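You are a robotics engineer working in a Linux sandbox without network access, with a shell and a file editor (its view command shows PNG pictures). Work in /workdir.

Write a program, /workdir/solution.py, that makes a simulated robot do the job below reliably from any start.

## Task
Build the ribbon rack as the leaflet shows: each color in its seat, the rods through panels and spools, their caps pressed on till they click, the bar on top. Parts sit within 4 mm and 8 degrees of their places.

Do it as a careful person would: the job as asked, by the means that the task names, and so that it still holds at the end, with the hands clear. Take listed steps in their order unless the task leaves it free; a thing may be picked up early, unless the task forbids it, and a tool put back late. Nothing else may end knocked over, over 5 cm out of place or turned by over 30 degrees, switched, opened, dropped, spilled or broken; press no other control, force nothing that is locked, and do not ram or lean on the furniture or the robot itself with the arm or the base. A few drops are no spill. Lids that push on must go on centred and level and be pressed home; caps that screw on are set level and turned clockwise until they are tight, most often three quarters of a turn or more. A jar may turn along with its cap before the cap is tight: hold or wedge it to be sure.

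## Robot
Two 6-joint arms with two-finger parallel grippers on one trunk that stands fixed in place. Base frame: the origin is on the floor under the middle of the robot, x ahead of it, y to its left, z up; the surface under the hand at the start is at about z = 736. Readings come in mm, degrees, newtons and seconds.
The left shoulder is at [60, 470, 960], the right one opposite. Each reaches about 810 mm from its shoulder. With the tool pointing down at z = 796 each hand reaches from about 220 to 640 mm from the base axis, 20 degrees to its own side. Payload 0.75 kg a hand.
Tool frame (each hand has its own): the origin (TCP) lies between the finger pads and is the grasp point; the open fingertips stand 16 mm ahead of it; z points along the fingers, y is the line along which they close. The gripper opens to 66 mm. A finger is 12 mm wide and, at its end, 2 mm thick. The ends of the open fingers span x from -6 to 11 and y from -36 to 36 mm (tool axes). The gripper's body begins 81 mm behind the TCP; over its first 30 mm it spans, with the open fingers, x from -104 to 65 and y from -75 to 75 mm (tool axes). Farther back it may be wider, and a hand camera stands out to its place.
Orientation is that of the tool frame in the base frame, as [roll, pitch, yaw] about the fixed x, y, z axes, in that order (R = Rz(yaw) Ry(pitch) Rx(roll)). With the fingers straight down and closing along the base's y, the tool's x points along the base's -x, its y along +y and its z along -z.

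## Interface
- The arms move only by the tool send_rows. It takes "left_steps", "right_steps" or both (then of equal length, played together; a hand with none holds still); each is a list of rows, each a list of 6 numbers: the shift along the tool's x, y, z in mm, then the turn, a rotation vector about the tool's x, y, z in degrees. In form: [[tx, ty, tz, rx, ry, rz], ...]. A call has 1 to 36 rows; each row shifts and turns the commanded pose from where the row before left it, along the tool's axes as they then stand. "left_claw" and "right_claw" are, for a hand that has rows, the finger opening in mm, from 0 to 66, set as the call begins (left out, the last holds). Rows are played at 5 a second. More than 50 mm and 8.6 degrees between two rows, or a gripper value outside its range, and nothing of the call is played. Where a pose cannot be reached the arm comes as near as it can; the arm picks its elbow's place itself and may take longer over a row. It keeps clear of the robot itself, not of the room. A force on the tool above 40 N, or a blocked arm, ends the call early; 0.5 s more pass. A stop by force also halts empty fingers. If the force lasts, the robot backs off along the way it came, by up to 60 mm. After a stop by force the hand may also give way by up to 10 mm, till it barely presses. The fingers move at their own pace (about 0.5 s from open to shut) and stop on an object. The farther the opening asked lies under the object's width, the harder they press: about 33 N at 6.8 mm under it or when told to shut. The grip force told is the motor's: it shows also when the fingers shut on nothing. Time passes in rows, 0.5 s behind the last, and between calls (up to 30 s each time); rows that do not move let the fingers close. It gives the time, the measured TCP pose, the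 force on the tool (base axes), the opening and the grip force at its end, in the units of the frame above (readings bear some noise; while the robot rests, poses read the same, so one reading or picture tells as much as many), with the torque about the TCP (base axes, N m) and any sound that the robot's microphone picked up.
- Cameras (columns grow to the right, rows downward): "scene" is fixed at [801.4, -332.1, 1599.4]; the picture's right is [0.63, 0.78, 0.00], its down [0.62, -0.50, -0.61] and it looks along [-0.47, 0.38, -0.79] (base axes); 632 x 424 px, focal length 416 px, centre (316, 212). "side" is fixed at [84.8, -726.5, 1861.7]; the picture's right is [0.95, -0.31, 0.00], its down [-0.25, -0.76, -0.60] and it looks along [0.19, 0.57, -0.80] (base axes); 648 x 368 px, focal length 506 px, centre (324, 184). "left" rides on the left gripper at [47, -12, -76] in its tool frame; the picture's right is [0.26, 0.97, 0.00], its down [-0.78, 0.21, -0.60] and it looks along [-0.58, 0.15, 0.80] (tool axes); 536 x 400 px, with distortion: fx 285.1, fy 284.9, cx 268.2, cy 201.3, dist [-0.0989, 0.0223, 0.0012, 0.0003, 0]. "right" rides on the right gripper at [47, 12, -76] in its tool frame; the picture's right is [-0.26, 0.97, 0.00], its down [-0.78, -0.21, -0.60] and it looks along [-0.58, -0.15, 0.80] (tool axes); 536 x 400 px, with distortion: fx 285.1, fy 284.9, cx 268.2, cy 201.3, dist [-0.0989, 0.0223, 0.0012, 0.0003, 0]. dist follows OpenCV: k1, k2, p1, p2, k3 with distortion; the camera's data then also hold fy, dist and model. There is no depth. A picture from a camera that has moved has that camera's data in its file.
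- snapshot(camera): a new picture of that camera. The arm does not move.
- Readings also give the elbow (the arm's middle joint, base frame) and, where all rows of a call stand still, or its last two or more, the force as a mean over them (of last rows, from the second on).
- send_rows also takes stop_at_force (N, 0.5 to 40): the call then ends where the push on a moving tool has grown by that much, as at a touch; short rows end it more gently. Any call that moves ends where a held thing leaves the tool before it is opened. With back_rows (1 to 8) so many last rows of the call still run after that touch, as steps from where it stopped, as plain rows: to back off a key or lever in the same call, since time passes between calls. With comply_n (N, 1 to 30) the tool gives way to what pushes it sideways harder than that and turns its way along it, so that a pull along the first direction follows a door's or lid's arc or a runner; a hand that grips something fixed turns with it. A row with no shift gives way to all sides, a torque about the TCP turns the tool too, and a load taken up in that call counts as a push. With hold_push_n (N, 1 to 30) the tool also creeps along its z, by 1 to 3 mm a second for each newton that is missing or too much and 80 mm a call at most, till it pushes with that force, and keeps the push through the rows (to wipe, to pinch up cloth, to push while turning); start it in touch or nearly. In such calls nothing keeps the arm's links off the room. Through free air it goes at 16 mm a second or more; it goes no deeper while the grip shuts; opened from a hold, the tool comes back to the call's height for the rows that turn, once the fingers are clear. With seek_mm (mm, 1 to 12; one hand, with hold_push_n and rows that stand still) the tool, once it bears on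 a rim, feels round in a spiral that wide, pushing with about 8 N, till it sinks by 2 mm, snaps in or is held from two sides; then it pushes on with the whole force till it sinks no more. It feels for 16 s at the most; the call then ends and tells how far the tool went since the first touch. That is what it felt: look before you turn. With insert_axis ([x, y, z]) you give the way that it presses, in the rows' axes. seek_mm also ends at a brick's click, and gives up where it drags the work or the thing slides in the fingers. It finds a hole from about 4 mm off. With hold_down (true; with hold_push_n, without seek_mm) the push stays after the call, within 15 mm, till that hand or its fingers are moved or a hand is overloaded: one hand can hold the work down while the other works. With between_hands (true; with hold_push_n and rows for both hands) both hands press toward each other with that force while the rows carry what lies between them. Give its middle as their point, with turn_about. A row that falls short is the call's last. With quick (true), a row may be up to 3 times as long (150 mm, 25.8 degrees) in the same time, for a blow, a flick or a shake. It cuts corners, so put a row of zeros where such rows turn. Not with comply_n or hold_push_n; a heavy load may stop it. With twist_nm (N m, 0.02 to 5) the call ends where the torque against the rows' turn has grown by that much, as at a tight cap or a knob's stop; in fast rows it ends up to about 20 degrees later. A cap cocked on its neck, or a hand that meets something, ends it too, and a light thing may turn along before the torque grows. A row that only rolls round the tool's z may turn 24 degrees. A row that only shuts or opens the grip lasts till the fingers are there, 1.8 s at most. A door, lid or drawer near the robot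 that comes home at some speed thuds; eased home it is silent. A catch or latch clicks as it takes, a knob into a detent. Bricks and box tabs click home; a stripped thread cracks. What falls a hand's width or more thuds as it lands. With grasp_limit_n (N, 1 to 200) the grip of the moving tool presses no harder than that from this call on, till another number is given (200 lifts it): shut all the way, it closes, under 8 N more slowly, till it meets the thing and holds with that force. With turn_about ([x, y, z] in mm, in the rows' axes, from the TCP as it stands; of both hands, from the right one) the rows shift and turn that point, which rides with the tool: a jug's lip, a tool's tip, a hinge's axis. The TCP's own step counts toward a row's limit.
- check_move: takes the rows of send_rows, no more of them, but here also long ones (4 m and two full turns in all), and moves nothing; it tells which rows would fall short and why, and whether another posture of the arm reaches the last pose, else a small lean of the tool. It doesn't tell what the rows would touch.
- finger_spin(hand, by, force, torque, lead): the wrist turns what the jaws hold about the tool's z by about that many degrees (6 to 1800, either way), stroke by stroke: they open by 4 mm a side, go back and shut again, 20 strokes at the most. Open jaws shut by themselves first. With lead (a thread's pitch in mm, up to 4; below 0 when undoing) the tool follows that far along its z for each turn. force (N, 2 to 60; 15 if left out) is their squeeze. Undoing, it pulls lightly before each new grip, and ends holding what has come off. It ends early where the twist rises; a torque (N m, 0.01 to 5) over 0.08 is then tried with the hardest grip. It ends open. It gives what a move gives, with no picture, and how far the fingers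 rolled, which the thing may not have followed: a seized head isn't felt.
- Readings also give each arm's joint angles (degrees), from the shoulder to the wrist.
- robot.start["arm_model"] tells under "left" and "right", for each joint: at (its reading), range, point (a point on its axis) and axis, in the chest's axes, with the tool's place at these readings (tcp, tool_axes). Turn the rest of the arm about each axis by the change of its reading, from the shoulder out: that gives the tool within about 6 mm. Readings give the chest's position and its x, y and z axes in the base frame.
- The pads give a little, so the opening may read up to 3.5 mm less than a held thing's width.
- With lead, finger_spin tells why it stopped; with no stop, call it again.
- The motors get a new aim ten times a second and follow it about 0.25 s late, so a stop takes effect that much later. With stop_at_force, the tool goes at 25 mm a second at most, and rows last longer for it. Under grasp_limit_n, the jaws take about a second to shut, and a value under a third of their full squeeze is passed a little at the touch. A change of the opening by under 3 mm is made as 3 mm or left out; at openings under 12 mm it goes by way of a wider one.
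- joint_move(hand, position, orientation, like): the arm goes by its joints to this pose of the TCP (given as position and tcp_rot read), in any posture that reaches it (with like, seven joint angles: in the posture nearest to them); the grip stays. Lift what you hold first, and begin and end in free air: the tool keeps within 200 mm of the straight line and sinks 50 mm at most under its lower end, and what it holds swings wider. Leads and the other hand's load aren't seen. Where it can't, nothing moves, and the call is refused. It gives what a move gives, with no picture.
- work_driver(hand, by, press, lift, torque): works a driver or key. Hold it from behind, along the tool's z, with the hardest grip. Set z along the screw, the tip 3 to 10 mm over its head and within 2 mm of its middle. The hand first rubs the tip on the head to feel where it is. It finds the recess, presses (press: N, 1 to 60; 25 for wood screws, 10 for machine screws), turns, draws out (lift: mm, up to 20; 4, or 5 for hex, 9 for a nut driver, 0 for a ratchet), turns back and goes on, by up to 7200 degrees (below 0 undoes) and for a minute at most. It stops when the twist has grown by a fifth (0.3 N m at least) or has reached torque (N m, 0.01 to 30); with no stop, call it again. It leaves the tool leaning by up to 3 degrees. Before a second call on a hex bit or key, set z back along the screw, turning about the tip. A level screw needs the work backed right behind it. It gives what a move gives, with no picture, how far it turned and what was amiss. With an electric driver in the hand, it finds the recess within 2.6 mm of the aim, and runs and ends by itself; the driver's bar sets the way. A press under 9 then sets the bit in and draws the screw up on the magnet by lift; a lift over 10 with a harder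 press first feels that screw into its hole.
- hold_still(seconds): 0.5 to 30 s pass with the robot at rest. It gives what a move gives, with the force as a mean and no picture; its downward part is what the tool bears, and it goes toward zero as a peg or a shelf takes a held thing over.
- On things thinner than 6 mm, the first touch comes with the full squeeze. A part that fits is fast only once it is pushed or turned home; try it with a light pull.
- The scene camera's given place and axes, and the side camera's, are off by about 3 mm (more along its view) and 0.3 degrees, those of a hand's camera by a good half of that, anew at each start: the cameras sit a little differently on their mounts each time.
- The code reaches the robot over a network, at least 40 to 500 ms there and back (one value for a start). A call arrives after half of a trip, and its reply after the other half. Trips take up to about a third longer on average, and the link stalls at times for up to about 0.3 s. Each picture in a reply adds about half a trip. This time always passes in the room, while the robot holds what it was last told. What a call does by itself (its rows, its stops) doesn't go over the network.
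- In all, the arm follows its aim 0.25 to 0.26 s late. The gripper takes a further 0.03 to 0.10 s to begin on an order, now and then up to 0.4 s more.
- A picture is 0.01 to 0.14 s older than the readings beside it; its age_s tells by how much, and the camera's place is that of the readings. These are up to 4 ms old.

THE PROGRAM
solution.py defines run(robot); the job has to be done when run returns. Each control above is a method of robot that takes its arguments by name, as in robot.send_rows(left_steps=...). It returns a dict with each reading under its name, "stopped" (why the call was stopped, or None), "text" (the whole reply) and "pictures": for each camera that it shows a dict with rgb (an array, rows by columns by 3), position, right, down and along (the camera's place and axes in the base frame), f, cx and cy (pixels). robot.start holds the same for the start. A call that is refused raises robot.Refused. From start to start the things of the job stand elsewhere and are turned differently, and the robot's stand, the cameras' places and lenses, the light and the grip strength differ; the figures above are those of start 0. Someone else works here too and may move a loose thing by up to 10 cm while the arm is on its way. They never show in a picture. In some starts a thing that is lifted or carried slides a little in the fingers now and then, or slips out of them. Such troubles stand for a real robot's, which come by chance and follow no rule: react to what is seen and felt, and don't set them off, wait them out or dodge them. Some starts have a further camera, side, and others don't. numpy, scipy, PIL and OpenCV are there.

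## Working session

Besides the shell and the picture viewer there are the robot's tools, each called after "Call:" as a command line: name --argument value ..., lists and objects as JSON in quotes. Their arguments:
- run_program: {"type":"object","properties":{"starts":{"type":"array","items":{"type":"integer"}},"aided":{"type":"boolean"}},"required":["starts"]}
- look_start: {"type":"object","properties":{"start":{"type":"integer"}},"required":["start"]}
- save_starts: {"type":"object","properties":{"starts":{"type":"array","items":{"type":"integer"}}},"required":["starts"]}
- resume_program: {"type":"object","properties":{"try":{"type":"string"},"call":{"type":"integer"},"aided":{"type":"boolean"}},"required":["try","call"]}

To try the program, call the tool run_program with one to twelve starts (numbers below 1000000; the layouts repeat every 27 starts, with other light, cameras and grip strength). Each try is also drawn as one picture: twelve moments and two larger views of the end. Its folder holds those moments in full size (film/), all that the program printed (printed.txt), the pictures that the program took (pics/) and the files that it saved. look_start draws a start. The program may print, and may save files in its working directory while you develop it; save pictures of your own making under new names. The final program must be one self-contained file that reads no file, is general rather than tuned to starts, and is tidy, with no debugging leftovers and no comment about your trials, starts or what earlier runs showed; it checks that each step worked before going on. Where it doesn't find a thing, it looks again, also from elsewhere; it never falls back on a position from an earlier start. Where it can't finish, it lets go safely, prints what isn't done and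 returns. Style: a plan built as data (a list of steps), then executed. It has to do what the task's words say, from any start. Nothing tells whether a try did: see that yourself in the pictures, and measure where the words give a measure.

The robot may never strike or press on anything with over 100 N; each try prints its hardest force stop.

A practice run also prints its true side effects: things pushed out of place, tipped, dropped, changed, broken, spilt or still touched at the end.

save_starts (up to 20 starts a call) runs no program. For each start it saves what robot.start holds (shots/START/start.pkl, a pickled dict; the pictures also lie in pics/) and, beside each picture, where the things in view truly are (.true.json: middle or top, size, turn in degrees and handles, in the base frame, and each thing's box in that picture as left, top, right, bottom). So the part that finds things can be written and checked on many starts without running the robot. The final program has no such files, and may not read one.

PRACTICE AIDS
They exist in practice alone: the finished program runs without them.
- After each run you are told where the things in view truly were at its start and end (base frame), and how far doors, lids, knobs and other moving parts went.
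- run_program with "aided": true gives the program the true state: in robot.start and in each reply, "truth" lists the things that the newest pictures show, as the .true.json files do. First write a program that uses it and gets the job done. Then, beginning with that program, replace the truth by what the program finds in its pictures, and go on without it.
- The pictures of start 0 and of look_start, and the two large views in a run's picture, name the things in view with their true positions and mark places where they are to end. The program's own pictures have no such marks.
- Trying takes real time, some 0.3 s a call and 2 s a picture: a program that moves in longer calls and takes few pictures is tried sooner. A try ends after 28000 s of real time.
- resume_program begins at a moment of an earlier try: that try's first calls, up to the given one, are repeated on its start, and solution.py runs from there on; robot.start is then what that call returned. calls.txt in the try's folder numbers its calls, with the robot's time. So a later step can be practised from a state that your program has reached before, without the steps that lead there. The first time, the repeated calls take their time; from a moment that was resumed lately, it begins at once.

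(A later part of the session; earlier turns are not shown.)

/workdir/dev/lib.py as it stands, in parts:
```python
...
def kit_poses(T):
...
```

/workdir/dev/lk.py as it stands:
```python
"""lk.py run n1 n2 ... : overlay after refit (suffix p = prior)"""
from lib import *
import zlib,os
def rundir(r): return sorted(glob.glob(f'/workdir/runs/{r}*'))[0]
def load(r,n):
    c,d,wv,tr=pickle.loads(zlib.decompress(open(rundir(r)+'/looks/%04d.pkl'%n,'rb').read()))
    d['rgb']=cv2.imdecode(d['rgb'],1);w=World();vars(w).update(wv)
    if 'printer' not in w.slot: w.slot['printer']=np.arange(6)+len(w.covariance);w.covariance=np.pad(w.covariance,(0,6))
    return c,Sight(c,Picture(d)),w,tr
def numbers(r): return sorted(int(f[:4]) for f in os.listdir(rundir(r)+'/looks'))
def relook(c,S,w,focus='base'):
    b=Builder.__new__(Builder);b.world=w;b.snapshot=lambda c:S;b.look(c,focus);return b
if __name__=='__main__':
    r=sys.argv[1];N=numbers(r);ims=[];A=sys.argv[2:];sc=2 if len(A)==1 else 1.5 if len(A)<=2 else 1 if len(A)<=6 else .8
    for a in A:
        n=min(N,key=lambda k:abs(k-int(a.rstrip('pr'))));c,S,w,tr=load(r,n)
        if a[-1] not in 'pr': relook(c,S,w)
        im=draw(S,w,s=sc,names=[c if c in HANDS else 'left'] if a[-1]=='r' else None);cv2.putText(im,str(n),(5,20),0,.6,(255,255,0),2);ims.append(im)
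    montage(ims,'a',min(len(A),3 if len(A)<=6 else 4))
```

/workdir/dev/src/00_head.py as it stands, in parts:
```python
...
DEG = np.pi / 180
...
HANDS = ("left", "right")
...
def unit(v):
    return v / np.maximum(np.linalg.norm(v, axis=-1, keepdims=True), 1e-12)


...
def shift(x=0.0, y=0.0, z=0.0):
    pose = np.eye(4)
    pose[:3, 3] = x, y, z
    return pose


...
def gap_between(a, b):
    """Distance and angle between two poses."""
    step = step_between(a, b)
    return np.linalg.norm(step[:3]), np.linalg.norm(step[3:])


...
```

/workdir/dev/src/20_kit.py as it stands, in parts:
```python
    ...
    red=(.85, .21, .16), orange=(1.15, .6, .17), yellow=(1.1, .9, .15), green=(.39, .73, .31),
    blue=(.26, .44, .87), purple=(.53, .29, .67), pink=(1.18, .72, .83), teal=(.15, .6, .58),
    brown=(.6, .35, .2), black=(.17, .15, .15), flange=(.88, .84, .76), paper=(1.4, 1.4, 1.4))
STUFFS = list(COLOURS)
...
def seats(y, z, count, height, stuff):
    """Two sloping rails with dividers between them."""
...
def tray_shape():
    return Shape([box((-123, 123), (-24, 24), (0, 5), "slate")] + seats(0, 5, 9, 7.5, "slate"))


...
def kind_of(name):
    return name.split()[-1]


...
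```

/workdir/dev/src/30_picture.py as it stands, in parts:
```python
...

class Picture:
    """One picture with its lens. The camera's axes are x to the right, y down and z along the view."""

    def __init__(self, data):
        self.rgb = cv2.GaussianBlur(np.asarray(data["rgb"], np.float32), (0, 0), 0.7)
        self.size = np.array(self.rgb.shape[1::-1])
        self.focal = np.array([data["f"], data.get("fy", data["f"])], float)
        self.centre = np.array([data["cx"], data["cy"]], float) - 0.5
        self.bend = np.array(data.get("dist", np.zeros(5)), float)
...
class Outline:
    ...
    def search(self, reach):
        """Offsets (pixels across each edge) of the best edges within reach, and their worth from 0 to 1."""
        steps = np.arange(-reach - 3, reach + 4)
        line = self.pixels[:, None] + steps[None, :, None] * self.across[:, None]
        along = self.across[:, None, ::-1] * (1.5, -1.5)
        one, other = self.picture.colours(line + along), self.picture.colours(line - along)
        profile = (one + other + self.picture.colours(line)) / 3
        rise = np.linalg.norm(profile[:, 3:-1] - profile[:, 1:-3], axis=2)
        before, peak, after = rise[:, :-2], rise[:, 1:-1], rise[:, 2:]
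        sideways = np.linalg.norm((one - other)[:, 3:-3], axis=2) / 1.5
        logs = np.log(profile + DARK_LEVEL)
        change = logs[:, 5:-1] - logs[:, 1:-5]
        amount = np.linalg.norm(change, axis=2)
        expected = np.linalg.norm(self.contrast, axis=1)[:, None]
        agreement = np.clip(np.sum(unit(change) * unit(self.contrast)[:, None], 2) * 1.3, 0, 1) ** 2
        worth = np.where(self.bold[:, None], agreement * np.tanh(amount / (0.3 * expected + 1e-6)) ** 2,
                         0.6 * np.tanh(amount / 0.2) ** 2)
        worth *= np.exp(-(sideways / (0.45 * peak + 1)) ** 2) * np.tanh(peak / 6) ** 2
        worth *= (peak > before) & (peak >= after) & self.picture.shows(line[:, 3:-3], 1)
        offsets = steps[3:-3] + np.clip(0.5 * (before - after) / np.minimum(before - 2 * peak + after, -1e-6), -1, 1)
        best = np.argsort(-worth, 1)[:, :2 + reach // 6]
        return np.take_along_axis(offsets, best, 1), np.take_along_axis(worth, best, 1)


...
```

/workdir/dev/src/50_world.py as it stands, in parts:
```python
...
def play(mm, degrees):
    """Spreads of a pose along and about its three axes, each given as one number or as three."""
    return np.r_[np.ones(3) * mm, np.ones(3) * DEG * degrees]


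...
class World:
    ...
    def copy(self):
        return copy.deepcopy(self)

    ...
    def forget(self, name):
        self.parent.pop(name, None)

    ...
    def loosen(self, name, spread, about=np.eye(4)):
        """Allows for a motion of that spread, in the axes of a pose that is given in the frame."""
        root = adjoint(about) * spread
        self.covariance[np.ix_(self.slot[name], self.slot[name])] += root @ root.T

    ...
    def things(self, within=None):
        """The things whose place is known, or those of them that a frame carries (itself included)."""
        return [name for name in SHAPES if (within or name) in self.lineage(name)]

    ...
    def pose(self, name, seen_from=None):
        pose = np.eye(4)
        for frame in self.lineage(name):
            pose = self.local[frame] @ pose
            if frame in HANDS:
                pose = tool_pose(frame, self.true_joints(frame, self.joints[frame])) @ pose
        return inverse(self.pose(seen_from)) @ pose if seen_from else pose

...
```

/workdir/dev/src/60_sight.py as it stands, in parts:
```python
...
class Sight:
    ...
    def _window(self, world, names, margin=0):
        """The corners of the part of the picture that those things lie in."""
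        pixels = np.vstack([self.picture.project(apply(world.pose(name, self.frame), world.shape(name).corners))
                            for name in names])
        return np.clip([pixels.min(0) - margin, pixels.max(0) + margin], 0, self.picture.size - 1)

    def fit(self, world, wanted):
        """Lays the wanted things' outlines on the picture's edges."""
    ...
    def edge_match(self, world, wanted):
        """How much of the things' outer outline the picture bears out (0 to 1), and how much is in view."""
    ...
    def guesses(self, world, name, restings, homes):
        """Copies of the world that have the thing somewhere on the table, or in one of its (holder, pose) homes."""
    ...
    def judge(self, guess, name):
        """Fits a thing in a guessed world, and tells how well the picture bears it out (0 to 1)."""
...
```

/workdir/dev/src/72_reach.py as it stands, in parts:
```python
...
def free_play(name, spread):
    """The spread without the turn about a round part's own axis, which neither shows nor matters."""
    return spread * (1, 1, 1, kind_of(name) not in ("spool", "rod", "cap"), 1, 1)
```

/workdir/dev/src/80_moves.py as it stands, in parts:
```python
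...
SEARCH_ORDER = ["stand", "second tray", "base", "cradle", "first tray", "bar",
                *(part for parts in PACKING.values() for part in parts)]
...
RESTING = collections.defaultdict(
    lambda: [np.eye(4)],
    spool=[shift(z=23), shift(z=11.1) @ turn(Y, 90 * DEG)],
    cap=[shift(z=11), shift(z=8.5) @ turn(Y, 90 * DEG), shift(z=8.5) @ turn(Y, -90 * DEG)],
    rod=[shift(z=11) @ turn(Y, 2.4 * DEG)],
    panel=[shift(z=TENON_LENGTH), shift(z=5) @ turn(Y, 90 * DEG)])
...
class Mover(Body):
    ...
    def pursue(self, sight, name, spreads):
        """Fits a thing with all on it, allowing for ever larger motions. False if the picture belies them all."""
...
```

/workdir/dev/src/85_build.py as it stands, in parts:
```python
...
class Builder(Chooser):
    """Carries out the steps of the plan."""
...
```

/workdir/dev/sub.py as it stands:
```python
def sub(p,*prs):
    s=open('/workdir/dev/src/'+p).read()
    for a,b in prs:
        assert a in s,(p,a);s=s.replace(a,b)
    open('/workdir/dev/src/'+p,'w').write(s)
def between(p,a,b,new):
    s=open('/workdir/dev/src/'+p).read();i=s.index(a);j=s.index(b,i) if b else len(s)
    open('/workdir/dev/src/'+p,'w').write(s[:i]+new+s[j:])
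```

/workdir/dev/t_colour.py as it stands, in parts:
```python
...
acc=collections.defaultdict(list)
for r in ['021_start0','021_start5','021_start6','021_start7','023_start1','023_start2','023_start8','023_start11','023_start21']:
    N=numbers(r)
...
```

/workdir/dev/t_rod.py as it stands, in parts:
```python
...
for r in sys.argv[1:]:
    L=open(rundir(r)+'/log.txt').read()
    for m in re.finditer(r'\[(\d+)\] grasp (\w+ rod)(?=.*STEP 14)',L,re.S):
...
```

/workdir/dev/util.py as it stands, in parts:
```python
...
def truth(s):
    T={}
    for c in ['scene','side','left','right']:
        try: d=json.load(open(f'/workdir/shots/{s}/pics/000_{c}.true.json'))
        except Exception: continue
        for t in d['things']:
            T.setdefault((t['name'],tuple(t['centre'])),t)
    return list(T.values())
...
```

```bash
cd /workdir/dev; cat > t_search.py <<'E'
from lk import *
import multiprocessing as mp
def job(r):
    s=int(r.split('start')[1]);N=numbers(r)[:12];L=[load(r,n) for n in N];rows=[]
    try: K=kit_poses(truth(s))[1]
    except Exception: return []
    k=-1
    for c,S,w,tr in L:
        k+=c==L[0][0]
        if k>2 or (k>0 and c not in HANDS): continue
        S.fit(w,w.things())
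        for name in K:
            v=w.copy();v.forget(name);S.likeness=None
            for g in S.guesses(v,name,RESTING[kind_of(name)],[]):
                q=S.judge(g,name);d,a=gap_between(g.local[name],K[name]);a=min(a,np.pi-a) if name in('base','bar') else a
                rows.append((r,k,c,name,q,d,a/DEG))
    return rows
if __name__=='__main__':
    R=sys.argv[1:] or ['021_start0','021_start5','021_start6','021_start7','023_start1','023_start2','023_start8','023_start11','023_start21','023_start24','018_start4','017_start50','017_start77']
    rows=sum(mp.Pool(2).map(job,R),[]);pickle.dump(rows,open('/tmp/search.pkl','wb'))
    for name in SEARCH_ORDER[:6]:
        good=[max([x[4] for x in rows if x[0]==r and x[3]==name and x[5]<25 and x[6]<8],default=0) for r in R]
        bad=[max([x[4] for x in rows if x[0]==r and x[3]==name and (x[5]>45 or x[6]>15)],default=0) for r in R]
        print('%-12s'%name,np.array(good),'\n     bad    ',np.array(bad))
E
cat > t_fit.py <<'E'
from lk import *
import lib,multiprocessing as mp
def job(r):
    log=open(rundir(r)+'/log.txt').read();out={}
    ev=collections.defaultdict(list)
    for n,name in re.findall(r'\[(\d+)\]    pursue (.*?) \[',log.split('TROUBLE')[0]): ev[int(n)].append(name)
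    for n in sorted(ev):
        if not(n%5==0 or any(k in ' '.join(ev[n]) for k in('cap','panel','rod','bar')) and n%2==0): continue
        c,S,w,tr=load(r,n);b=Builder.__new__(Builder);b.world=w;lib.note=lambda *a:0
        for name in ev[n]:
            held=w.parent[name] in HANDS
            b.pursue(S,name,[play(.15,.2) if held else play(0,0)]);T=w.things(name);m,v=S.edge_match(w,T)
            if v<.3: continue
            g=w.copy();g.local[name]=g.local[name]@shift(2.5,2.5,1.5);m2=S.edge_match(g,T)[0]
            g.loosen(name,free_play(name,play(3,2)));S.fit(g,T);e=np.abs(S._window(g,T)-S._window(w,T)).max()
            out[r,n,name]=(kind_of(name)+('' if not held else ' held' if w.parent[name]==c else ' other'),m,m2,e,w.pose(name,S.frame))
    return out
if __name__=='__main__':
    O={}
    for o in mp.Pool(2).map(job,['023_start1','023_start2','023_start8','023_start11','023_start21','021_start6']): O.update(o)
    pickle.dump(O,open('/tmp/fit_%s.pkl'%sys.argv[1],'wb'));B=pickle.load(open('/tmp/fit_old.pkl','rb'))
    for k in sorted({o[0] for o in O.values()}):
        A=np.array([(*o[1:4],*(gap_between(o[4],B[i][4]) if i in B else (0,0))) for i,o in O.items() if o[0]==k])
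        print('%-12s'%k,len(A),'match',np.percentile(A[:,0],[0,10,50]),'off',np.percentile(A[:,1],[50,90]),'refit px',np.percentile(A[:,2],[50,90]),'lost %.2f'%np.mean(A[:,2]>4),'vs old',np.percentile(A[:,3],[50,90]))
E
export OMP_NUM_THREADS=1 OPENBLAS_NUM_THREADS=1; time python t_fit.py old; cat > /tmp/e.py <<'E'
from sub import *
sub('20_kit.py',('''(0, 5), "slate")] + seats(0, 5, 9, 7.5, "slate"))''','''(0, 5), "coal")] + seats(0, 5, 9, 7.5, "coal"))'''),
('teal=(.15, .6, .58)','teal=(.2, .61, .58)'),('black=(.17, .15, .15), flange','black=(.2, .18, .17), coal=(.26, .26, .26), flange'))
sub('30_picture.py',('''np.sum(unit(change) * unit(self.contrast)[:, None], 2)''','''np.sum(unit(change @ UNSHADE) * unit(self.contrast @ UNSHADE)[:, None], 2)'''),
('''class Picture:''','''UNSHADE = np.eye(3) - 0.2  # lets brightness count less than hue


class Picture:'''))
E
PYTHONPATH=. python /tmp/e.py; time python t_fit.py new; time python t_search.py
```

```text
bar          7 match [0.48 0.61 0.84] off [0.04 0.1 ] refit px [2.24 7.89] lost 0.29 vs old [0. 0.]
bar held     13 match [0.29 0.36 0.67] off [0.06 0.16] refit px [ 7.21 14.26] lost 0.77 vs old [0. 0.]
bar other    8 match [0.57 0.57 0.66] off [0.14 0.24] refit px [0.47 1.17] lost 0.00 vs old [0. 0.]
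base         276 match [0.36 0.58 0.69] off [0.21 0.34] refit px [0.31 1.34] lost 0.01 vs old [0. 0.]
cap          20 match [0.11 0.18 0.61] off [0.15 0.18] refit px [1.11 3.74] lost 0.10 vs old [0. 0.]
cap held     44 match [0.21 0.31 0.6 ] off [0.08 0.13] refit px [0.27 1.78] lost 0.05 vs old [0. 0.]
cap other    8 match [0.31 0.33 0.45] off [0.38 0.42] refit px [1.12 1.6 ] lost 0.00 vs old [0. 0.]
cradle       15 match [0.66 0.66 0.73] off [0.05 0.09] refit px [0.4  0.86] lost 0.00 vs old [0. 0.]
panel        21 match [0.64 0.76 0.83] off [0.17 0.28] refit px [0.9 3.1] lost 0.10 vs old [0. 0.]
panel held   63 match [0.54 0.71 0.83] off [0.07 0.19] refit px [0.93 5.4 ] lost 0.16 vs old [0. 0.]
panel other  58 match [0.44 0.58 0.67] off [0.24 0.46] refit px [0.77 1.57] lost 0.00 vs old [0. 0.]
rod          22 match [0.45 0.5  0.72] off [0.15 0.21] refit px [1.73 7.05] lost 0.32 vs old [0. 0.]
rod held     57 match [0.38 0.49 0.64] off [0.06 0.15] refit px [0.41 1.16] lost 0.04 vs old [0. 0.]
spool        28 match [0.57 0.6  0.75] off [0.12 0.25] refit px [0.55 1.57] lost 0.00 vs old [0. 0.]
spool held   51 match [0.48 0.65 0.77] off [0.12 0.24] refit px [0.14 0.99] lost 0.00 vs old [0. 0.]
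stand        55 match [0.75 0.83 0.9 ] off [0.12 0.24] refit px [0.16 0.37] lost 0.00 vs old [0. 0.]
tray         40 match [0.54 0.68 0.81] off [0.1  0.23] refit px [0.14 0.56] lost 0.00 vs old [0. 0.]
bar          7 match [0.83 0.84 0.91] off [0.07 0.08] refit px [2.06 7.87] lost 0.29 vs old [0.02 0.24]
bar held     13 match [0.45 0.57 0.74] off [0.05 0.15] refit px [7.09 7.84] lost 0.77 vs old [0.04 0.12]
bar other    8 match [0.57 0.6  0.71] off [0.14 0.24] refit px [0.49 1.16] lost 0.00 vs old [0.03 0.05]
base         276 match [0.35 0.56 0.66] off [0.21 0.32] refit px [0.31 1.42] lost 0.04 vs old [0.04 0.23]
cap          20 match [0.22 0.25 0.68] off [0.15 0.19] refit px [1.01 6.15] lost 0.25 vs old [0.   1.48]
cap held     44 match [0.3  0.51 0.71] off [0.1  0.16] refit px [0.26 1.17] lost 0.02 vs old [0.04 0.25]
cap other    8 match [0.27 0.27 0.43] off [0.35 0.44] refit px [1.06 1.6 ] lost 0.00 vs old [0.41 1.08]
cradle       15 match [0.65 0.69 0.74] off [0.06 0.08] refit px [0.33 0.78] lost 0.00 vs old [0.05 0.11]
panel        21 match [0.64 0.76 0.82] off [0.17 0.28] refit px [0.92 3.96] lost 0.10 vs old [0.01 0.06]
panel held   63 match [0.54 0.7  0.83] off [0.07 0.19] refit px [0.9  5.57] lost 0.17 vs old [0.   0.01]
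panel other  58 match [0.44 0.58 0.66] off [0.23 0.46] refit px [0.77 1.61] lost 0.00 vs old [0.01 0.11]
rod          22 match [0.42 0.45 0.72] off [0.15 0.2 ] refit px [2.35 5.93] lost 0.41 vs old [0.11 0.46]
rod held     57 match [0.38 0.49 0.65] off [0.07 0.15] refit px [0.4  1.17] lost 0.04 vs old [0.   0.12]
spool        28 match [0.61 0.66 0.76] off [0.11 0.25] refit px [0.61 1.35] lost 0.00 vs old [0.02 0.14]
spool held   51 match [0.49 0.65 0.77] off [0.12 0.25] refit px [0.13 0.85] lost 0.00 vs old [0.01 0.03]
stand        55 match [0.77 0.83 0.9 ] off [0.12 0.25] refit px [0.15 0.38] lost 0.00 vs old [0.   0.02]
tray         40 match [0.57 0.68 0.78] off [0.09 0.2 ] refit px [0.14 1.19] lost 0.03 vs old [0.01 0.15]
real	1m20.937s
user	2m30.034s
sys	0m0.853s

real	1m22.164s
user	2m32.315s
sys	0m0.873s
multiprocessing.pool.RemoteTraceback: 
"""
Traceback (most recent call last):
  File "/workdir/dev/t_search.py", line 4, in job
    s=int(r.split('start')[1]);N=numbers(r)[:12];L=[load(r,n) for n in N];rows=[]
                                 ~~~~~~~^^^
  File "/workdir/dev/lk.py", line 10, in numbers
    def numbers(r): return sorted(int(f[:4]) for f in os.listdir(rundir(r)+'/looks'))
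                                                      ~~~~~~~~~~^^^^^^^^^^^^^^^^^^^^
FileNotFoundError: [Errno 2] No such file or directory: '/workdir/runs/017_start50/looks'
"""

The above exception was the direct cause of the following exception:

Traceback (most recent call last):
  File "/workdir/dev/t_search.py", line 20, in <module>
    rows=sum(mp.Pool(2).map(job,R),[]);pickle.dump(rows,open('/tmp/search.pkl','wb'))
             ~~~~~~~~~~~~~~^^^^^^^
FileNotFoundError: [Errno 2] No such file or directory: '/workdir/runs/017_start50/looks'

real	3m54.275s
user	6m53.013s
sys	0m13.769s
```

```bash
cd /workdir/dev; sed -i "s/,'017_start50','017_start77'//" t_search.py; cat > /tmp/e.py <<'E'
from sub import *
sub('30_picture.py',('''        agreement = np.clip(np.sum(unit(change @ UNSHADE) * unit(self.contrast @ UNSHADE)[:, None], 2) * 1.3, 0, 1) ** 2
''','''        cosines = [np.sum(unit(change @ lens) * unit(self.contrast @ lens)[:, None], 2) for lens in (np.eye(3), UNSHADE)]
        agreement = np.clip(1.3 * np.maximum(*cosines), 0, 1) ** 2
'''))
E
PYTHONPATH=. python /tmp/e.py; export OMP_NUM_THREADS=1 OPENBLAS_NUM_THREADS=1; python t_fit.py new;  cat > t_cap.py <<'E'
from lk import *
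for r in ['023_start1','023_start2','023_start8','023_start11','023_start21']:
    log=open(rundir(r)+'/log.txt').read()
    for n,name in re.findall(r'\[(\d+)\] (?:seated|TROUBLE the) (\w+ cap)',log):
        c,S,w,tr=load(r,int(n))
        if w.parent[name]!='base': continue
        import lib;lib.note=lambda *a:0;b=relook(c,S,w);lib.note=print
        b.pursue(S,name,[play(1.2,2),play(6,12)]);print(r,n,w.local[name][:3,3])
E
python t_cap.py
```

```text
bar          7 match [0.83 0.84 0.91] off [0.08 0.12] refit px [2.06 7.85] lost 0.29 vs old [0.02 0.24]
bar held     13 match [0.45 0.57 0.74] off [0.06 0.16] refit px [6.43 8.86] lost 0.69 vs old [0.02 0.12]
bar other    8 match [0.59 0.59 0.73] off [0.15 0.25] refit px [0.48 1.21] lost 0.00 vs old [0.02 0.04]
base         276 match [0.36 0.61 0.71] off [0.23 0.35] refit px [0.3  1.43] lost 0.03 vs old [0.02 0.13]
cap          20 match [0.25 0.28 0.68] off [0.16 0.24] refit px [1.06 5.08] lost 0.25 vs old [0.  0.4]
cap held     44 match [0.35 0.51 0.71] off [0.1  0.16] refit px [0.26 1.15] lost 0.02 vs old [0.03 0.26]
cap other    8 match [0.28 0.3  0.44] off [0.37 0.44] refit px [1.07 1.6 ] lost 0.00 vs old [0.23 0.4 ]
cradle       15 match [0.69 0.72 0.77] off [0.06 0.09] refit px [0.33 0.84] lost 0.00 vs old [0.03 0.1 ]
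panel        21 match [0.65 0.77 0.83] off [0.17 0.28] refit px [0.95 4.01] lost 0.14 vs old [0.   0.06]
panel held   63 match [0.54 0.71 0.83] off [0.07 0.19] refit px [0.76 5.4 ] lost 0.16 vs old [0. 0.]
panel other  58 match [0.44 0.59 0.66] off [0.24 0.46] refit px [0.76 1.63] lost 0.00 vs old [0.01 0.09]
rod          22 match [0.41 0.5  0.79] off [0.15 0.2 ] refit px [1.88 6.15] lost 0.32 vs old [0.05 0.15]
rod held     57 match [0.38 0.5  0.65] off [0.07 0.15] refit px [0.41 1.15] lost 0.04 vs old [0.   0.11]
spool        28 match [0.61 0.67 0.78] off [0.12 0.25] refit px [0.54 1.35] lost 0.00 vs old [0.02 0.1 ]
spool held   51 match [0.48 0.66 0.78] off [0.13 0.25] refit px [0.13 0.87] lost 0.00 vs old [0.   0.04]
stand        55 match [0.77 0.83 0.9 ] off [0.12 0.25] refit px [0.15 0.37] lost 0.00 vs old [0.   0.02]
tray         40 match [0.57 0.68 0.79] off [0.09 0.21] refit px [0.13 1.06] lost 0.03 vs old [0.01 0.15]
   pursue first cap [0.7] 1.0 [ 0.97 -1.12 -1.37 -0.   -0.19 -0.32]
023_start1 435 [90.47 35.21 39.86]
   pursue second cap [0.75] 1.0 [ 0.96 -0.31 -1.07  0.01 -0.17 -0.13]
023_start1 490 [ 90.45 -36.08  40.31]
   pursue first cap [0.85] 1.0 [ 0.75  1.14 -0.91 -0.02 -0.17 -0.22]
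023_start2 409 [90.26 37.19 40.64]
   pursue second cap [0.84] 1.0 [ 1.72 -0.39 -1.57  0.01 -0.27 -0.53]
023_start2 444 [ 91.19 -36.05  39.79]
   pursue first cap [0.82] 1.0 [ 0.84 -0.53 -0.84 -0.   -0.13 -0.33]
023_start8 545 [90.33 35.87 40.43]
   pursue second cap [0.87] 1.0 [ 1.81  1.19 -1.78  0.   -0.3  -0.25]
023_start8 580 [ 91.28 -34.49  39.91]
   pursue first cap [0.81] 1.0 [ 1.35 -1.89 -1.49  0.   -0.06 -0.37]
023_start11 458 [90.84 34.7  39.43]
   pursue second cap [0.81] 1.0 [ 0.01 -0.65 -0.36  0.   -0.11 -0.01]
023_start11 500 [ 89.52 -36.55  40.93]
   pursue first cap [0.71] 1.0 [ 1.12 -0.93 -1.17 -0.    0.01 -0.2 ]
023_start21 461 [90.61 35.64 39.97]
   pursue second cap [0.31 0.53] 1.0 [ 2.94  0.19 -0.89  0.   -1.26 -0.61]
023_start21 523 [ 92.43 -35.63  40.57]
```

```bash
cd /workdir/dev; export OMP_NUM_THREADS=1 OPENBLAS_NUM_THREADS=1; python t_search.py; awk '/STEP 11/{f=1} /STEP 12/{f=0} f' ../runs/023_start8/log.txt | cut -c1-200 | sed -n '14,90p'
```

```text
stand        [0.69 0.69 0.63 0.71 0.7  0.62 0.72 0.67 0.68 0.66 0.51] 
     bad     [0.11 0.13 0.12 0.13 0.12 0.13 0.1  0.13 0.14 0.13 0.42]
second tray  [0.51 0.55 0.54 0.57 0.58 0.6  0.6  0.52 0.54 0.49 0.56] 
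     bad     [0.22 0.22 0.22 0.18 0.25 0.25 0.24 0.21 0.22 0.2  0.24]
base         [0.83 0.79 0.78 0.83 0.81 0.79 0.79 0.77 0.75 0.79 0.79] 
     bad     [0.21 0.35 0.39 0.3  0.35 0.15 0.16 0.2  0.37 0.17 0.18]
cradle       [0.62 0.55 0.52 0.63 0.6  0.59 0.59 0.61 0.59 0.55 0.7 ] 
     bad     [0.44 0.39 0.36 0.48 0.46 0.42 0.42 0.42 0.41 0.38 0.48]
first tray   [0.57 0.44 0.55 0.52 0.46 0.5  0.52 0.49 0.43 0.47 0.06] 
     bad     [0.25 0.17 0.25 0.2  0.16 0.19 0.2  0.22 0.16 0.2  0.2 ]
bar          [0.56 0.53 0.52 0.5  0.76 0.57 0.61 0.63 0.67 0.69 0.61] 
     bad     [0.26 0.2  0.17 0.25 0.34 0.18 0.26 0.26 0.24 0.25 0.18]
[275] in hand [-0.24  0.45 -0.58  0.2   0.33  0.35]
[276]   mv r [409.1  74.7 882.3] dq [  9.86  25.12 -50.26  14.93  24.83 -14.44] short [-0.05  0.49 -0.62  0.03  0.47 -0.24] F [0.9, 1.7, 1.5] w 8.90
[276] watch [  0  35 160] 0.32
[277]   mv l [440.4 217.4 895. ] dq [  12.69   41.44   -8.07   43.05  -37.87 -103.32] short [-0.05  0.06 -0.11 -0.09  0.15 -0.12] F [-4.7, 3.5, 1.6] w 65.90
[278]    pursue base [0.69] 0.70 [-1.58 -0.57 -0.54 -0.1   0.17  0.16]
[278]    pursue first panel [0.63] 0.88 [ 0.01 -0.16 -0.61 -0.45  0.4  -0.51]
[279]    pursue first panel [0.82] 0.78 [-0.23  0.02 -0.05  0.12 -0.32  0.33]
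[279]    pursue base [0.72] 0.39 [ 0.05  0.33 -0.13  0.1   0.08  0.08]
[280]   mv r [410.9  73.8 845.8] dq [-0.12  2.24  2.72 -1.98 -3.88  3.38] short [ 0.05 -0.14  0.04  0.32  0.14 -0.42] F [1.4, -0.1, 1.6] w 8.90
[281]    pursue base [0.63] 0.70 [ 0.03  0.05  0.11  0.   -0.    0.02]
[281]    pursue first panel [0.69] 0.69 [ 0.29  0.1   0.1  -0.08 -0.08 -0.01]
[282]    pursue first panel [0.84] 0.78 [ 0.09  0.02  0.03  0.09 -0.05 -0.  ]
[282]    pursue base [0.75] 0.42 [-0.45 -0.23  0.01 -0.07  0.1   0.11]
[283]   mv r [409.5  73.4 838.6] dq [ 0.04  0.38  0.1   0.1  -0.29 -0.04] short [ 0.04 -0.32  0.31 -0.3  -0.28  0.36] F [0.5, 0.4, 1.9] w 8.90
[283]   align [1.   0.57 2.66] [ 0.98 -0.57 -2.53]
[284]   mv r [409.5  72.5 839.5] dq [ 0.04 -0.32  0.3  -0.3  -0.27  0.35] short [ 0.   -0.05 -0.16  0.08 -0.21 -0.15] F [0.2, -1.0, 2.0] w 8.90
[284]   align [2.03 0.5  1.55] [ 1.94 -0.5  -1.51]
[285]   mv r [409.6  73.7 841.5] dq [ 0.   -0.04 -0.17  0.08 -0.21 -0.15] short [ 0.03 -0.05  0.29 -0.3  -0.35  0.15] F [0.2, -0.2, 2.3] w 8.90
[285]   align [0.51 0.26 0.53] [ 0.42 -0.26  0.44]
[286]   mv r [409.7  74.9 837. ] dq [ 0.03  0.7   0.52 -0.73 -1.08  0.92] short [-0.04  0.39  0.03  0.05 -0.06  0.22] F [0.9, 3.6, 5.6] w 8.90
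[287]    pursue base [0.63] 0.70 [ 0.3   0.17  0.06  0.   -0.    0.11]
[287]    pursue first panel [0.66] 0.59 [-0.17  0.01  0.25 -0.15  0.02  0.03]
[288]    pursue first panel [0.85] 0.77 [-0.19  0.03  0.03  0.17  0.14 -0.04]
[288]    pursue base [0.74] 0.43 [-0.4  -0.27 -0.09 -0.06 -0.01  0.09]
[288]  stage 9 [-0.85  0.21 13.84] [0.17 0.04 0.04]
[288] CAUGHT first panel 13.84
[289]   mv r [410.3  74.7 848.6] dq [-0.07 -0.79 -0.12  0.6   0.74 -0.89] short [0.   0.22 0.16 0.01 0.01 0.21] F [4.6, 10.7, -3.4] w 8.90
[290]   mv r [410.1  73.6 846.6] dq [0.   0.12 0.1  0.08 0.13 0.1 ] short [-0.02 -0.05  0.08  0.19 -0.11 -0.2 ] F [0.3, 1.0, 1.9] w 8.90
[291]    pursue base [0.64] 0.70 [-0.05 -0.    0.05  0.    0.01  0.01]
[291]    pursue first panel [0.6] 0.70 [ 0.42  0.31 -0.26 -0.05 -0.1  -0.  ]
[292]    pursue first panel [0.85] 0.78 [ 0.05  0.01  0.03  0.07 -0.05 -0.06]
[292]    pursue base [0.75] 0.42 [-0.19  0.09 -0.05 -0.01  0.07  0.03]
[293]   mv r [410.8  72.6 839.8] dq [-0.04  0.37  0.33 -0.16 -0.65  0.22] short [ 0.15  0.15 -0.56  0.23  0.49 -0.28] F [0.0, -1.8, 2.7] w 8.90
[293]   align [1.28 1.05 1.14] [ 1.28  1.05 -1.11]
[294]   mv r [408.6  72.5 840.4] dq [ 0.15  0.15 -0.57  0.23  0.5  -0.28] short [ 0.03  0.48 -0.97 -0.07  0.49 -0.28] F [-0.1, -1.3, 1.6] w 8.90
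[294]   align [0.89 1.53 0.76] [ 0.87 -1.53 -0.67]
[295]   mv r [409.1  72.7 840.3] dq [ 0.03  0.48 -0.97 -0.07  0.5  -0.28] short [ 0.    0.15 -0.35 -0.05  0.02  0.12] F [-0.1, -2.0, 2.3] w 8.90
[295]   align [1.23 0.91 0.81] [ 1.19 -0.91 -0.74]
[296]   mv r [409.   72.9 840.2] dq [ 0.01  0.15 -0.36 -0.05  0.03  0.11] short [-0.02 -0.08  0.13 -0.25 -0.41  0.11] F [-0.8, -2.1, 2.5] w 8.90
[296]   align [1.25 1.15 1.03] [ 1.15 -1.15 -0.91]
[297]   mv r [409.2  74.2 840.3] dq [-0.02 -0.08  0.13 -0.25 -0.41  0.11] short [ 0.01 -0.04  0.03 -0.25  0.12  0.31] F [1.0, -1.1, 1.5] w 8.90
[297]   align [0.73 0.6  0.83] [-0.63 -0.6  -0.76]
[298]   mv r [409.2  74.9 837.1] dq [ 0.01  0.7   0.26 -0.69 -0.61  1.09] short [-0.09  0.52 -0.25  0.19  0.18  0.39] F [-2.9, -6.4, 5.2] w 8.90
[299]    pursue base [0.61] 0.70 [ 0.17  0.03  0.04  0.    0.   -0.03]
[299]    pursue first panel [0.61] 0.59 [-0.13 -0.16  0.09 -0.14  0.07  0.07]
[300]    pursue first panel [0.86] 0.77 [-0.18  0.08  0.04  0.14  0.09 -0.09]
[300]    pursue base [0.73] 0.42 [-0.17 -0.3  -0.15 -0.07 -0.03  0.12]
[300]  stage 9 [-1.49  0.22 13.84] [ 0.31 -0.04  0.51]
[300] CAUGHT first panel 13.84
[301]   mv r [410.7  73.6 846. ] dq [-0.09 -0.67 -0.46  0.81  1.15 -0.72] short [ 0.1   0.08 -0.02 -0.06  0.17  0.58] F [0.7, 3.8, -4.5] w 8.90
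[302]   mv r [410.1  73.5 846.7] dq [ 0.1  -0.02 -0.07  0.    0.28  0.47] short [ 0.01  0.01  0.01  0.07 -0.   -0.13] F [0.1, 0.5, 1.3] w 8.90
[303]    pursue base [0.64] 0.70 [-0.05  0.    0.03  0.    0.   -0.  ]
[303]    pursue first panel [0.63] 0.69 [ 0.44  0.01 -0.05 -0.1  -0.12 -0.01]
[304]    pursue first panel [0.86] 0.78 [ 0.1   0.02  0.04  0.06 -0.07 -0.05]
[304]    pursue base [0.74] 0.42 [-0.63 -0.16  0.13 -0.05  0.14  0.05]
[305]   mv r [409.7  73.4 840.7] dq [-0.03  0.35  0.4  -0.22 -0.62  0.33] short [-0.04 -0.1   0.15  0.01 -0.1   0.23] F [0.6, 1.5, 1.6] w 8.90
[305]   align [0.16 0.08 0.22] [-0.09 -0.08 -0.21]
[306]   mv r [410.2  74.8 837. ] dq [-0.03  0.64  0.38 -0.44 -0.83  1.01] short [-0.08  0.24  0.24  0.25 -0.06  0.31] F [-1.0, -3.1, 5.3] w 8.90
[307]    pursue base [0.61] 0.70 [-0.02  0.05  0.03  0.    0.   -0.03]
[307]    pursue first panel [0.64] 0.60 [-0.04  0.09  0.02 -0.18  0.05  0.05]
[308]    pursue first panel [0.85] 0.77 [-0.18  0.01  0.08  0.2   0.09  0.  ]
[308]    pursue base [0.74] 0.42 [-0.09 -0.08 -0.1  -0.03  0.01  0.06]
[308]  stage 9 [-1.27  1.03 13.87] [ 0.4  -0.08  0.41]
[308] CAUGHT first panel 13.87
[309]   mv r [411.4  76.3 847.1] dq [-0.06 -0.81 -0.22  0.89  1.03 -0.75] short [ 0.06 -0.22  0.64  0.09  0.3   0.25] F [2.4, 9.0, -3.9] w 8.90
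[310]   mv r [409.1  73.9 845.4] dq [ 0.06 -0.31  0.59  0.15  0.41  0.14] short [-0.09 -0.08 -0.06  0.15  0.05 -0.26] F [-0.7, -1.6, 2.1] w 8.90
[311]    pursue base [0.63] 0.70 [-0.02 -0.01  0.02  0.    0.   -0.  ]
[311]    pursue first panel [0.67] 0.68 [-0.07 -0.07  0.09 -0.09  0.02  0.  ]
[312]    pursue first panel [0.86] 0.78 [ 0.07  0.02  0.02  0.05 -0.07 -0.03]
[312]    pursue base [0.78] 0.42 [ 0.03 -0.18 -0.12 -0.06  0.02  0.01]
[313]   mv r [408.9  74.7 839.7] dq [-0.09  0.52 -0.12 -0.05 -0.34  0.11] short [-0.07 -0.07 -0.03 -0.16  0.1   0.11] F [0.2, -0.6, 1.2] w 8.90
[313]   align [0.97 1.24 1.26] [-0.9  -1.24 -1.2 ]
[314]   mv r [410.3  74.1 840.9] dq [-0.07 -0.06 -0.03 -0.16  0.1   0.11] short [ 0.06 -0.04  0.16 -0.25 -0.07  0.11] F [0.2, -2.1, 1.8] w 8.90
[314]   align [0.1  0.04 0.07] [-0.06  0.04  0.  ]
[315]   mv r [410.5  74.9 836.9] dq [ 0.06  0.71  0.39 -0.69 -0.8   0.89] short [-0.02  0.44 -0.12  0.2   0.11  0.09] F [-2.8, -7.4, 5.0] w 8.90
[316]    pursue base [0.61] 0.70 [-0.07 -0.01  0.02  0.    0.   -0.05]
[316]    pursue first panel [0.62] 0.60 [-0.04  0.3  -0.06 -0.17  0.12  0.12]
```

```bash
cd /workdir/dev; cat > t_entry.py <<'E'
import re,glob,sys,numpy as np
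np.set_printoptions(precision=2,suppress=True,linewidth=200,sign='+',floatmode='fixed')
V=lambda s:np.array(s.split(),float)
for f in sorted(glob.glob('/workdir/runs/%s*/log.txt'%sys.argv[1])):
    L=open(f).read().split('\n');step=''
    for i,l in enumerate(L):
        if 'STEP' in l: step=l.split("'")[1]
        if sys.argv[2] in step and ' align ' in l and ' mv ' in L[i+1] and 'pursue' in L[i+2]:
            a=[V(x.replace(',','')) for x in re.findall(r' \[(.*?)\]',L[i-1])];b=[V(x.replace(',','')) for x in re.findall(r' \[(.*?)\]',L[i+1])]
            miss=V(re.findall(r' \[(.*?)\]',l)[1]);st=next(x for x in L[i:] if ' stage ' in x);off=V(re.findall(r' \[(.*?)\]',st)[0])
            h=L[i+1].split()[2];rad=a[0][:2]-(60,470 if h=='l' else -470);rad/=np.linalg.norm(rad);d=(b[0]-a[0])[:2]
            print(f.split('/')[-2][9:],l.split()[0],h,'miss',miss[:2],'off',off,'C' if off[2]>12.5 else ' ','rad %+.1f tan %+.1f'%(d@rad,d@[-rad[1],rad[0]]))
E
python t_entry.py 023 panel; python t_entry.py 021 panel
```

```text
1 [264] r miss [+0.51 -0.34] off [ -0.02  -0.34 +12.87] C rad -0.7 tan +0.5
1 [291] l miss [+0.04 -0.40] off [+0.03 -0.50 +8.63]   rad +0.3 tan -0.4
1 [320] r miss [-0.63 -0.13] off [ -1.63  +1.03 +13.80] C rad +1.3 tan -0.1
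1 [328] r miss [+0.34 +0.57] off [+0.44 -0.12 +9.49]   rad -0.8 tan -0.1
11 [290] r miss [+0.28 -0.58] off [ -1.62  +0.77 +13.66] C rad +1.4 tan +0.4
11 [298] r miss [+0.43 +0.38] off [-0.32 +0.01 +8.30]   rad -0.3 tan +0.2
11 [325] l miss [+0.38 -0.40] off [-0.67 -0.43 +8.60]   rad -0.9 tan +0.4
11 [353] r miss [+0.03 -0.34] off [-0.14 -0.26 +9.50]   rad -0.7 tan +0.0
2 [275] r miss [+0.60 -0.24] off [+0.48 -0.83 +9.17]   rad -0.5 tan +0.3
2 [304] r miss [-0.02 +0.71] off [-1.08 +0.79 +8.82]   rad +0.2 tan +0.5
21 [278] r miss [+0.27 -0.52] off [-0.49 +0.24 +7.56]   rad +1.0 tan +0.3
21 [308] l miss [+0.81 +0.57] off [ +1.79  +1.14 +14.88] C rad +0.8 tan +0.1
21 [317] l miss [+0.10 -0.42] off [+0.35 +0.20 +9.29]   rad +1.0 tan -0.1
21 [348] r miss [-0.43 -0.13] off [ -1.42  +1.43 +13.86] C rad +1.4 tan -0.2
21 [357] r miss [+0.11 -0.67] off [-0.14 -0.56 +8.08]   rad -0.1 tan -0.2
8 [285] r miss [+0.42 -0.26] off [ -0.85  +0.21 +13.84] C rad +1.1 tan +0.6
8 [297] r miss [-0.63 -0.60] off [ -1.49  +0.22 +13.84] C rad +0.6 tan +0.4
8 [305] r miss [-0.09 -0.08] off [ -1.27  +1.03 +13.87] C rad +1.4 tan +0.3
8 [314] r miss [-0.06 +0.04] off [ -1.39  +0.97 +13.81] C rad +0.8 tan +0.3
8 [324] r miss [-0.74 +0.84] off [ -0.82  +0.64 +13.94] C rad +0.2 tan +0.2
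8 [335] r miss [+0.17 +0.73] off [ +0.09  +1.14 +12.73] C rad +0.2 tan +0.4
8 [344] r miss [-0.10 +0.39] off [ -1.99  +0.74 +13.83] C rad +1.0 tan +0.6
8 [355] r miss [-0.20 +0.06] off [+0.06 -0.71 +8.95]   rad +0.2 tan +0.6
8 [383] l miss [+0.18 -0.50] off [ +0.88  +0.31 +13.19] C rad +0.7 tan +0.1
8 [392] l miss [-0.05 +0.63] off [+0.34 +0.50 +8.93]   rad -0.2 tan +0.1
8 [422] r miss [+0.44 +0.32] off [ -0.15  +1.13 +12.59] C rad +1.1 tan +0.2
8 [430] r miss [+0.14 +0.04] off [ -1.21  +0.79 +13.79] C rad +1.4 tan +0.2
8 [440] r miss [+0.75 -0.01] off [+0.73 -0.01 +8.50]   rad +0.1 tan +0.1
0 [248] r miss [-0.12 +0.49] off [ +0.63  +0.06 +10.55]   rad -1.3 tan +0.0
0 [276] l miss [-0.07 +0.49] off [+0.09 -0.44 +9.95]   rad -1.1 tan -0.4
0 [304] r miss [-0.13 +0.03] off [-0.10 +0.41 +8.94]   rad +0.1 tan -0.7
11 [302] r miss [-0.65 -0.49] off [-1.18 -1.79 -1.25]   rad -0.4 tan +0.6
11 [332] l miss [-0.20 -0.49] off [+0.76 -0.29 +8.25]   rad +0.3 tan -0.1
11 [363] r miss [-0.04 -0.13] off [+0.17 -0.25 +8.88]   rad -0.6 tan -0.1
2 [267] r miss [-0.58 +0.63] off [+0.54 +0.33 -0.53]   rad -0.7 tan -0.2
2 [292] l miss [+0.04 -0.44] off [+0.18 -0.83 +8.04]   rad -0.5 tan -0.0
2 [321] r miss [+0.62 -0.31] off [ +0.01  +0.20 +12.29]   rad +0.4 tan +0.0
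5 [255] r miss [+0.41 -0.41] off [+0.10 -0.46 +0.11]   rad +0.2 tan +0.1
5 [279] l miss [-0.39 +0.21] off [+0.26 -0.02 +9.30]   rad +0.1 tan -0.2
5 [307] r miss [+0.33 +0.00] off [ +0.43  +1.67 +13.47] C rad +1.2 tan -0.8
5 [316] r miss [+0.38 +0.26] off [+0.39 -0.15 +9.62]   rad -0.2 tan -0.1
6 [236] r miss [+0.27 +0.26] off [-0.12 -0.22 -1.03]   rad -0.3 tan +0.3
6 [261] l miss [+0.44 +0.12] off [ +1.33  +0.20 +12.92] C rad +0.5 tan -0.0
6 [269] l miss [+0.00 -0.12] off [-0.00 -0.31 +8.37]   rad -0.2 tan -0.0
6 [297] r miss [+0.22 +0.70] off [ -0.57  +0.90 +11.76]   rad +0.7 tan +0.9
7 [266] r miss [+0.48 -0.00] off [-0.61 +0.72 +0.00]   rad +1.2 tan +0.3
7 [293] l miss [+0.21 +0.72] off [ +0.79  +1.05 +13.18] C rad +0.6 tan -0.0
7 [302] l miss [+0.03 -0.26] off [+0.99 -0.08 +8.82]   rad +0.4 tan -0.1
7 [330] l miss [-0.65 +0.15] off [ -0.50  +0.80 +13.40] C rad +0.8 tan -0.1
7 [342] l miss [-0.09 -0.00] off [-0.68 -0.50 +8.36]   rad -0.3 tan +0.3
```

```bash
cd /workdir/dev; awk '/STEP 17/{f=1} f' ../runs/023_start8/log.txt | grep -v "pursue base" | cut -c1-170 | sed 's/dq \[.*\] F/F/' | sed -n '1,75p'
```

```text
[580] STEP 17 set_in ['bar'] real 1564 t 1002.10
[580] choice 7.07 right table [352. -16.   0.] lean 8.00
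[581]   mv l [ 300.1  441.5 1059.7] F [0.0, 0.3, -3.7] w 65.90
[582]   mv r [553.6 -83.5 813.1] F [0.9, 2.1, 2.8] w 65.60
[583]    pursue bar [0.93] 0.84 [-0.45  0.4  -0.91  0.11  0.04  0.06]
[583]    pursue bar [0.93] 0.84 [-0.18  0.17 -0.2   0.03  0.03  0.01]
[584]   mv r [576.3 -74.4 777. ] F [-9.1, -5.9, 3.9] w 29.70
[585]    pursue bar [0.94] 0.82 [-0.57  0.54 -0.23  0.09  0.1   0.02]
[586]   mv r [584.2 -68.7 763.7] F [-10.7, -8.2, 4.8] w 29.70
[586]   align [1.75 0.54 0.84] [-1.75 -0.54 -0.84]
[587]   mv r [584.5 -70.8 763.6] F [-10.0, -8.0, 4.9] w 29.70
[587]   align [0.35 0.59 1.09] [ 0.35 -0.59 -1.09]
[588] grasp bar 10.80 29.40
[589]   mv r [586.1 -71.  805.8] F [-0.1, 1.2, -4.0] w 10.80
[590]    pursue bar [0.93] 0.44 [-0.32 -0.25 -1.   -3.87  1.36  0.09]
[590] in hand [-0.33 -0.24 -0.98 -3.87  1.36  0.09]
[591]   mv r [355.1 -37.1 821.1] F [0.2, 0.4, 2.2] w 10.80
[591] watch [  0  35 160] 0.30
[592]   mv l [351.6 124.4 874.7] F [-1.0, 1.1, 2.5] w 65.90
[593]    pursue bar [0.84] 0.82 [-0.37  0.13  0.3   0.35 -0.16 -0.16]
[594]    pursue bar [0.63] 0.43 [-0.02 -0.33 -1.34  0.51 -0.72  0.35]
[595]   mv r [353.4 -37.6 791.4] F [1.1, 2.1, 2.0] w 10.80
[596]    pursue bar [0.77] 0.81 [ 0.4  -0.49 -0.45 -0.78  0.08 -0.  ]
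[597]    pursue bar [0.71] 0.43 [ 0.06 -0.26 -0.36 -0.67 -0.18 -0.03]
[598]   mv r [352.1 -37.4 785.2] F [-0.6, 0.3, 2.4] w 10.80
[598]   align [0.72 0.87 0.51] [ 0.72 -0.78 -0.42]
[599]   mv r [351.1 -37.2 784.9] F [-1.6, -2.6, 1.6] w 10.80
[599]   align [0.5  1.84 0.72] [ 0.5  -1.83 -0.7 ]
[600]   mv r [351.4 -36.4 785.7] F [1.8, 1.2, 2.0] w 10.80
[600]   align [0.29 1.55 0.14] [-0.29 -1.53  0.09]
[601]   mv r [352.5 -36.  785.6] F [0.4, 0.7, 1.7] w 10.80
[601]   align [0.59 0.62 0.37] [-0.59 -0.49 -0.07]
[602]   mv r [353.6 -37.3 763.9] F [-1.1, -1.2, 4.6] w 10.80
[603]    pursue bar [0.6] 0.79 [ 0.31 -1.28 -0.62 -0.72 -0.06  0.23]
[604]    pursue bar [0.56] 0.56 [-0.28  0.02 -0.28  0.07  0.24 -0.37]
[604]  stage -1 [ 1.48 -0.53 -0.04] [ 0.6  -0.05 -0.15]
[606]   mv r [358.8 -46.8 823.2] F [-0.3, 1.0, -4.9] w 21.90
[608]    pursue bar [0.48 0.3 ] 0.84 [ 0.04  0.01 -0.28  0.    0.04 -0.12]
[608] seated bar [-0.01  0.02 -0.26] 0.13 (0.48 0.84) (0.60 0.69)
[608] choice 0.12 left base [ 0.   0.  79.6] lean 0.00
[609]   mv r [ 299.5 -440.  1063. ] F [5.0, 1.1, 2.8] w 65.90
[610]   mv l [340.  -20.8 823.1] F [1.1, -0.9, 1.7] w 65.90
[611]    pursue bar [0.73] 0.70 [ 0.29 -0.71 -0.48  0.33 -0.21 -0.11]
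[611]    pursue bar [0.73] 0.71 [-0.   -0.02 -0.09  0.09  0.01 -0.02]
[612]   mv l [347.9 -19.1 775.9] F [-4.9, 8.5, 1.9] w 30.00
[613]    pursue bar [0.8] 0.72 [-0.15 -0.23 -0.31 -0.05  0.2  -0.06]
[614]   mv l [351.1 -21.5 762.3] F [-2.6, 3.2, 3.3] w 30.00
[614]   align [2.49 1.49 1.85] [-2.49  1.49 -1.85]
[615]   mv l [349.3 -17.8 759.4] F [-5.0, 9.4, 3.0] w 30.00
[615]   align [1.32 0.74 0.77] [ 1.32 -0.74  0.77]
[616] grasp bar 11.10 29.40
[617]   mv l [349.8 -17.7 802.3] F [-0.2, 0.4, -4.1] w 11.10
[618]    pursue bar [0.88] 0.42 [ 0.07  0.44 -0.44 -0.41 -1.98 -0.4 ]
[618] in hand [ 0.07  0.44 -0.43 -0.41 -1.98 -0.4 ]
[619] REPLY stopped in row 6 (left hand): the held thing left the tool; the commanded pose is now the measured one {} ['stopped in row 6 (left hand): the held thing left 
[619] TROUBLE a move was cut short: stopped in row 6 (left hand): the held thing left the tool; the commanded pose is now the measured one
[621]   mv l [350.3  -9.8 928.8] F [-0.6, 0.1, -3.3] w 11.10
[624]   mv r [ 302.8 -439.9 1121.8] F [-4.6, -1.0, -4.1] w 65.90
[627]   mv l [ 277.7  200.9 1063.9] F [5.6, -5.2, 2.8] w 65.90
[628]   mv r [ 278.8 -201.1 1061.5] F [-3.9, -4.3, -2.3] w 65.90
[632] search bar 0 [0.69 0.68 0.64 0.63 0.61 0.61] scene camera
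[632] choice 0.26 left base [ 0.   0.  79.6] lean 8.00
[633]   mv r [ 301.5 -438.  1061.3] F [4.2, 2.2, 2.7] w 65.90
[634]   mv l [354.3  -8.3 817. ] F [2.0, -1.0, 3.1] w 65.90
[635]    pursue bar [0.58] 0.71 [-0.5   0.39 -0.06  0.06  0.02 -0.26]
[635]    pursue bar [0.57] 0.71 [-0.07 -0.   -0.01  0.   -0.   -0.01]
[636]   mv l [353.  -13.1 777.9] F [-5.3, 10.3, 1.6] w 29.70
[637]    pursue bar [0.67] 0.71 [ 0.03  0.22 -0.3   0.06 -0.01  0.06]
[638]   mv l [352.6 -15.1 760.6] F [-5.5, 8.8, 1.8] w 29.70
[638]   align [0.82 0.46 0.18] [ 0.82 -0.46  0.18]
[639] grasp bar 11.10 29.20
[640]   mv l [351.6 -16.5 805.9] F [0.2, -0.3, -4.3] w 11.10
[641]    pursue bar [0.89] 0.39 [ 0.01  0.08 -0.58  0.39 -0.04 -0.05]
[641] in hand [ 0.01  0.08 -0.56  0.39 -0.04 -0.05]
[642]   mv l [427.2 151.7 904.4] F [7.4, -6.0, -0.6] w 11.10
```

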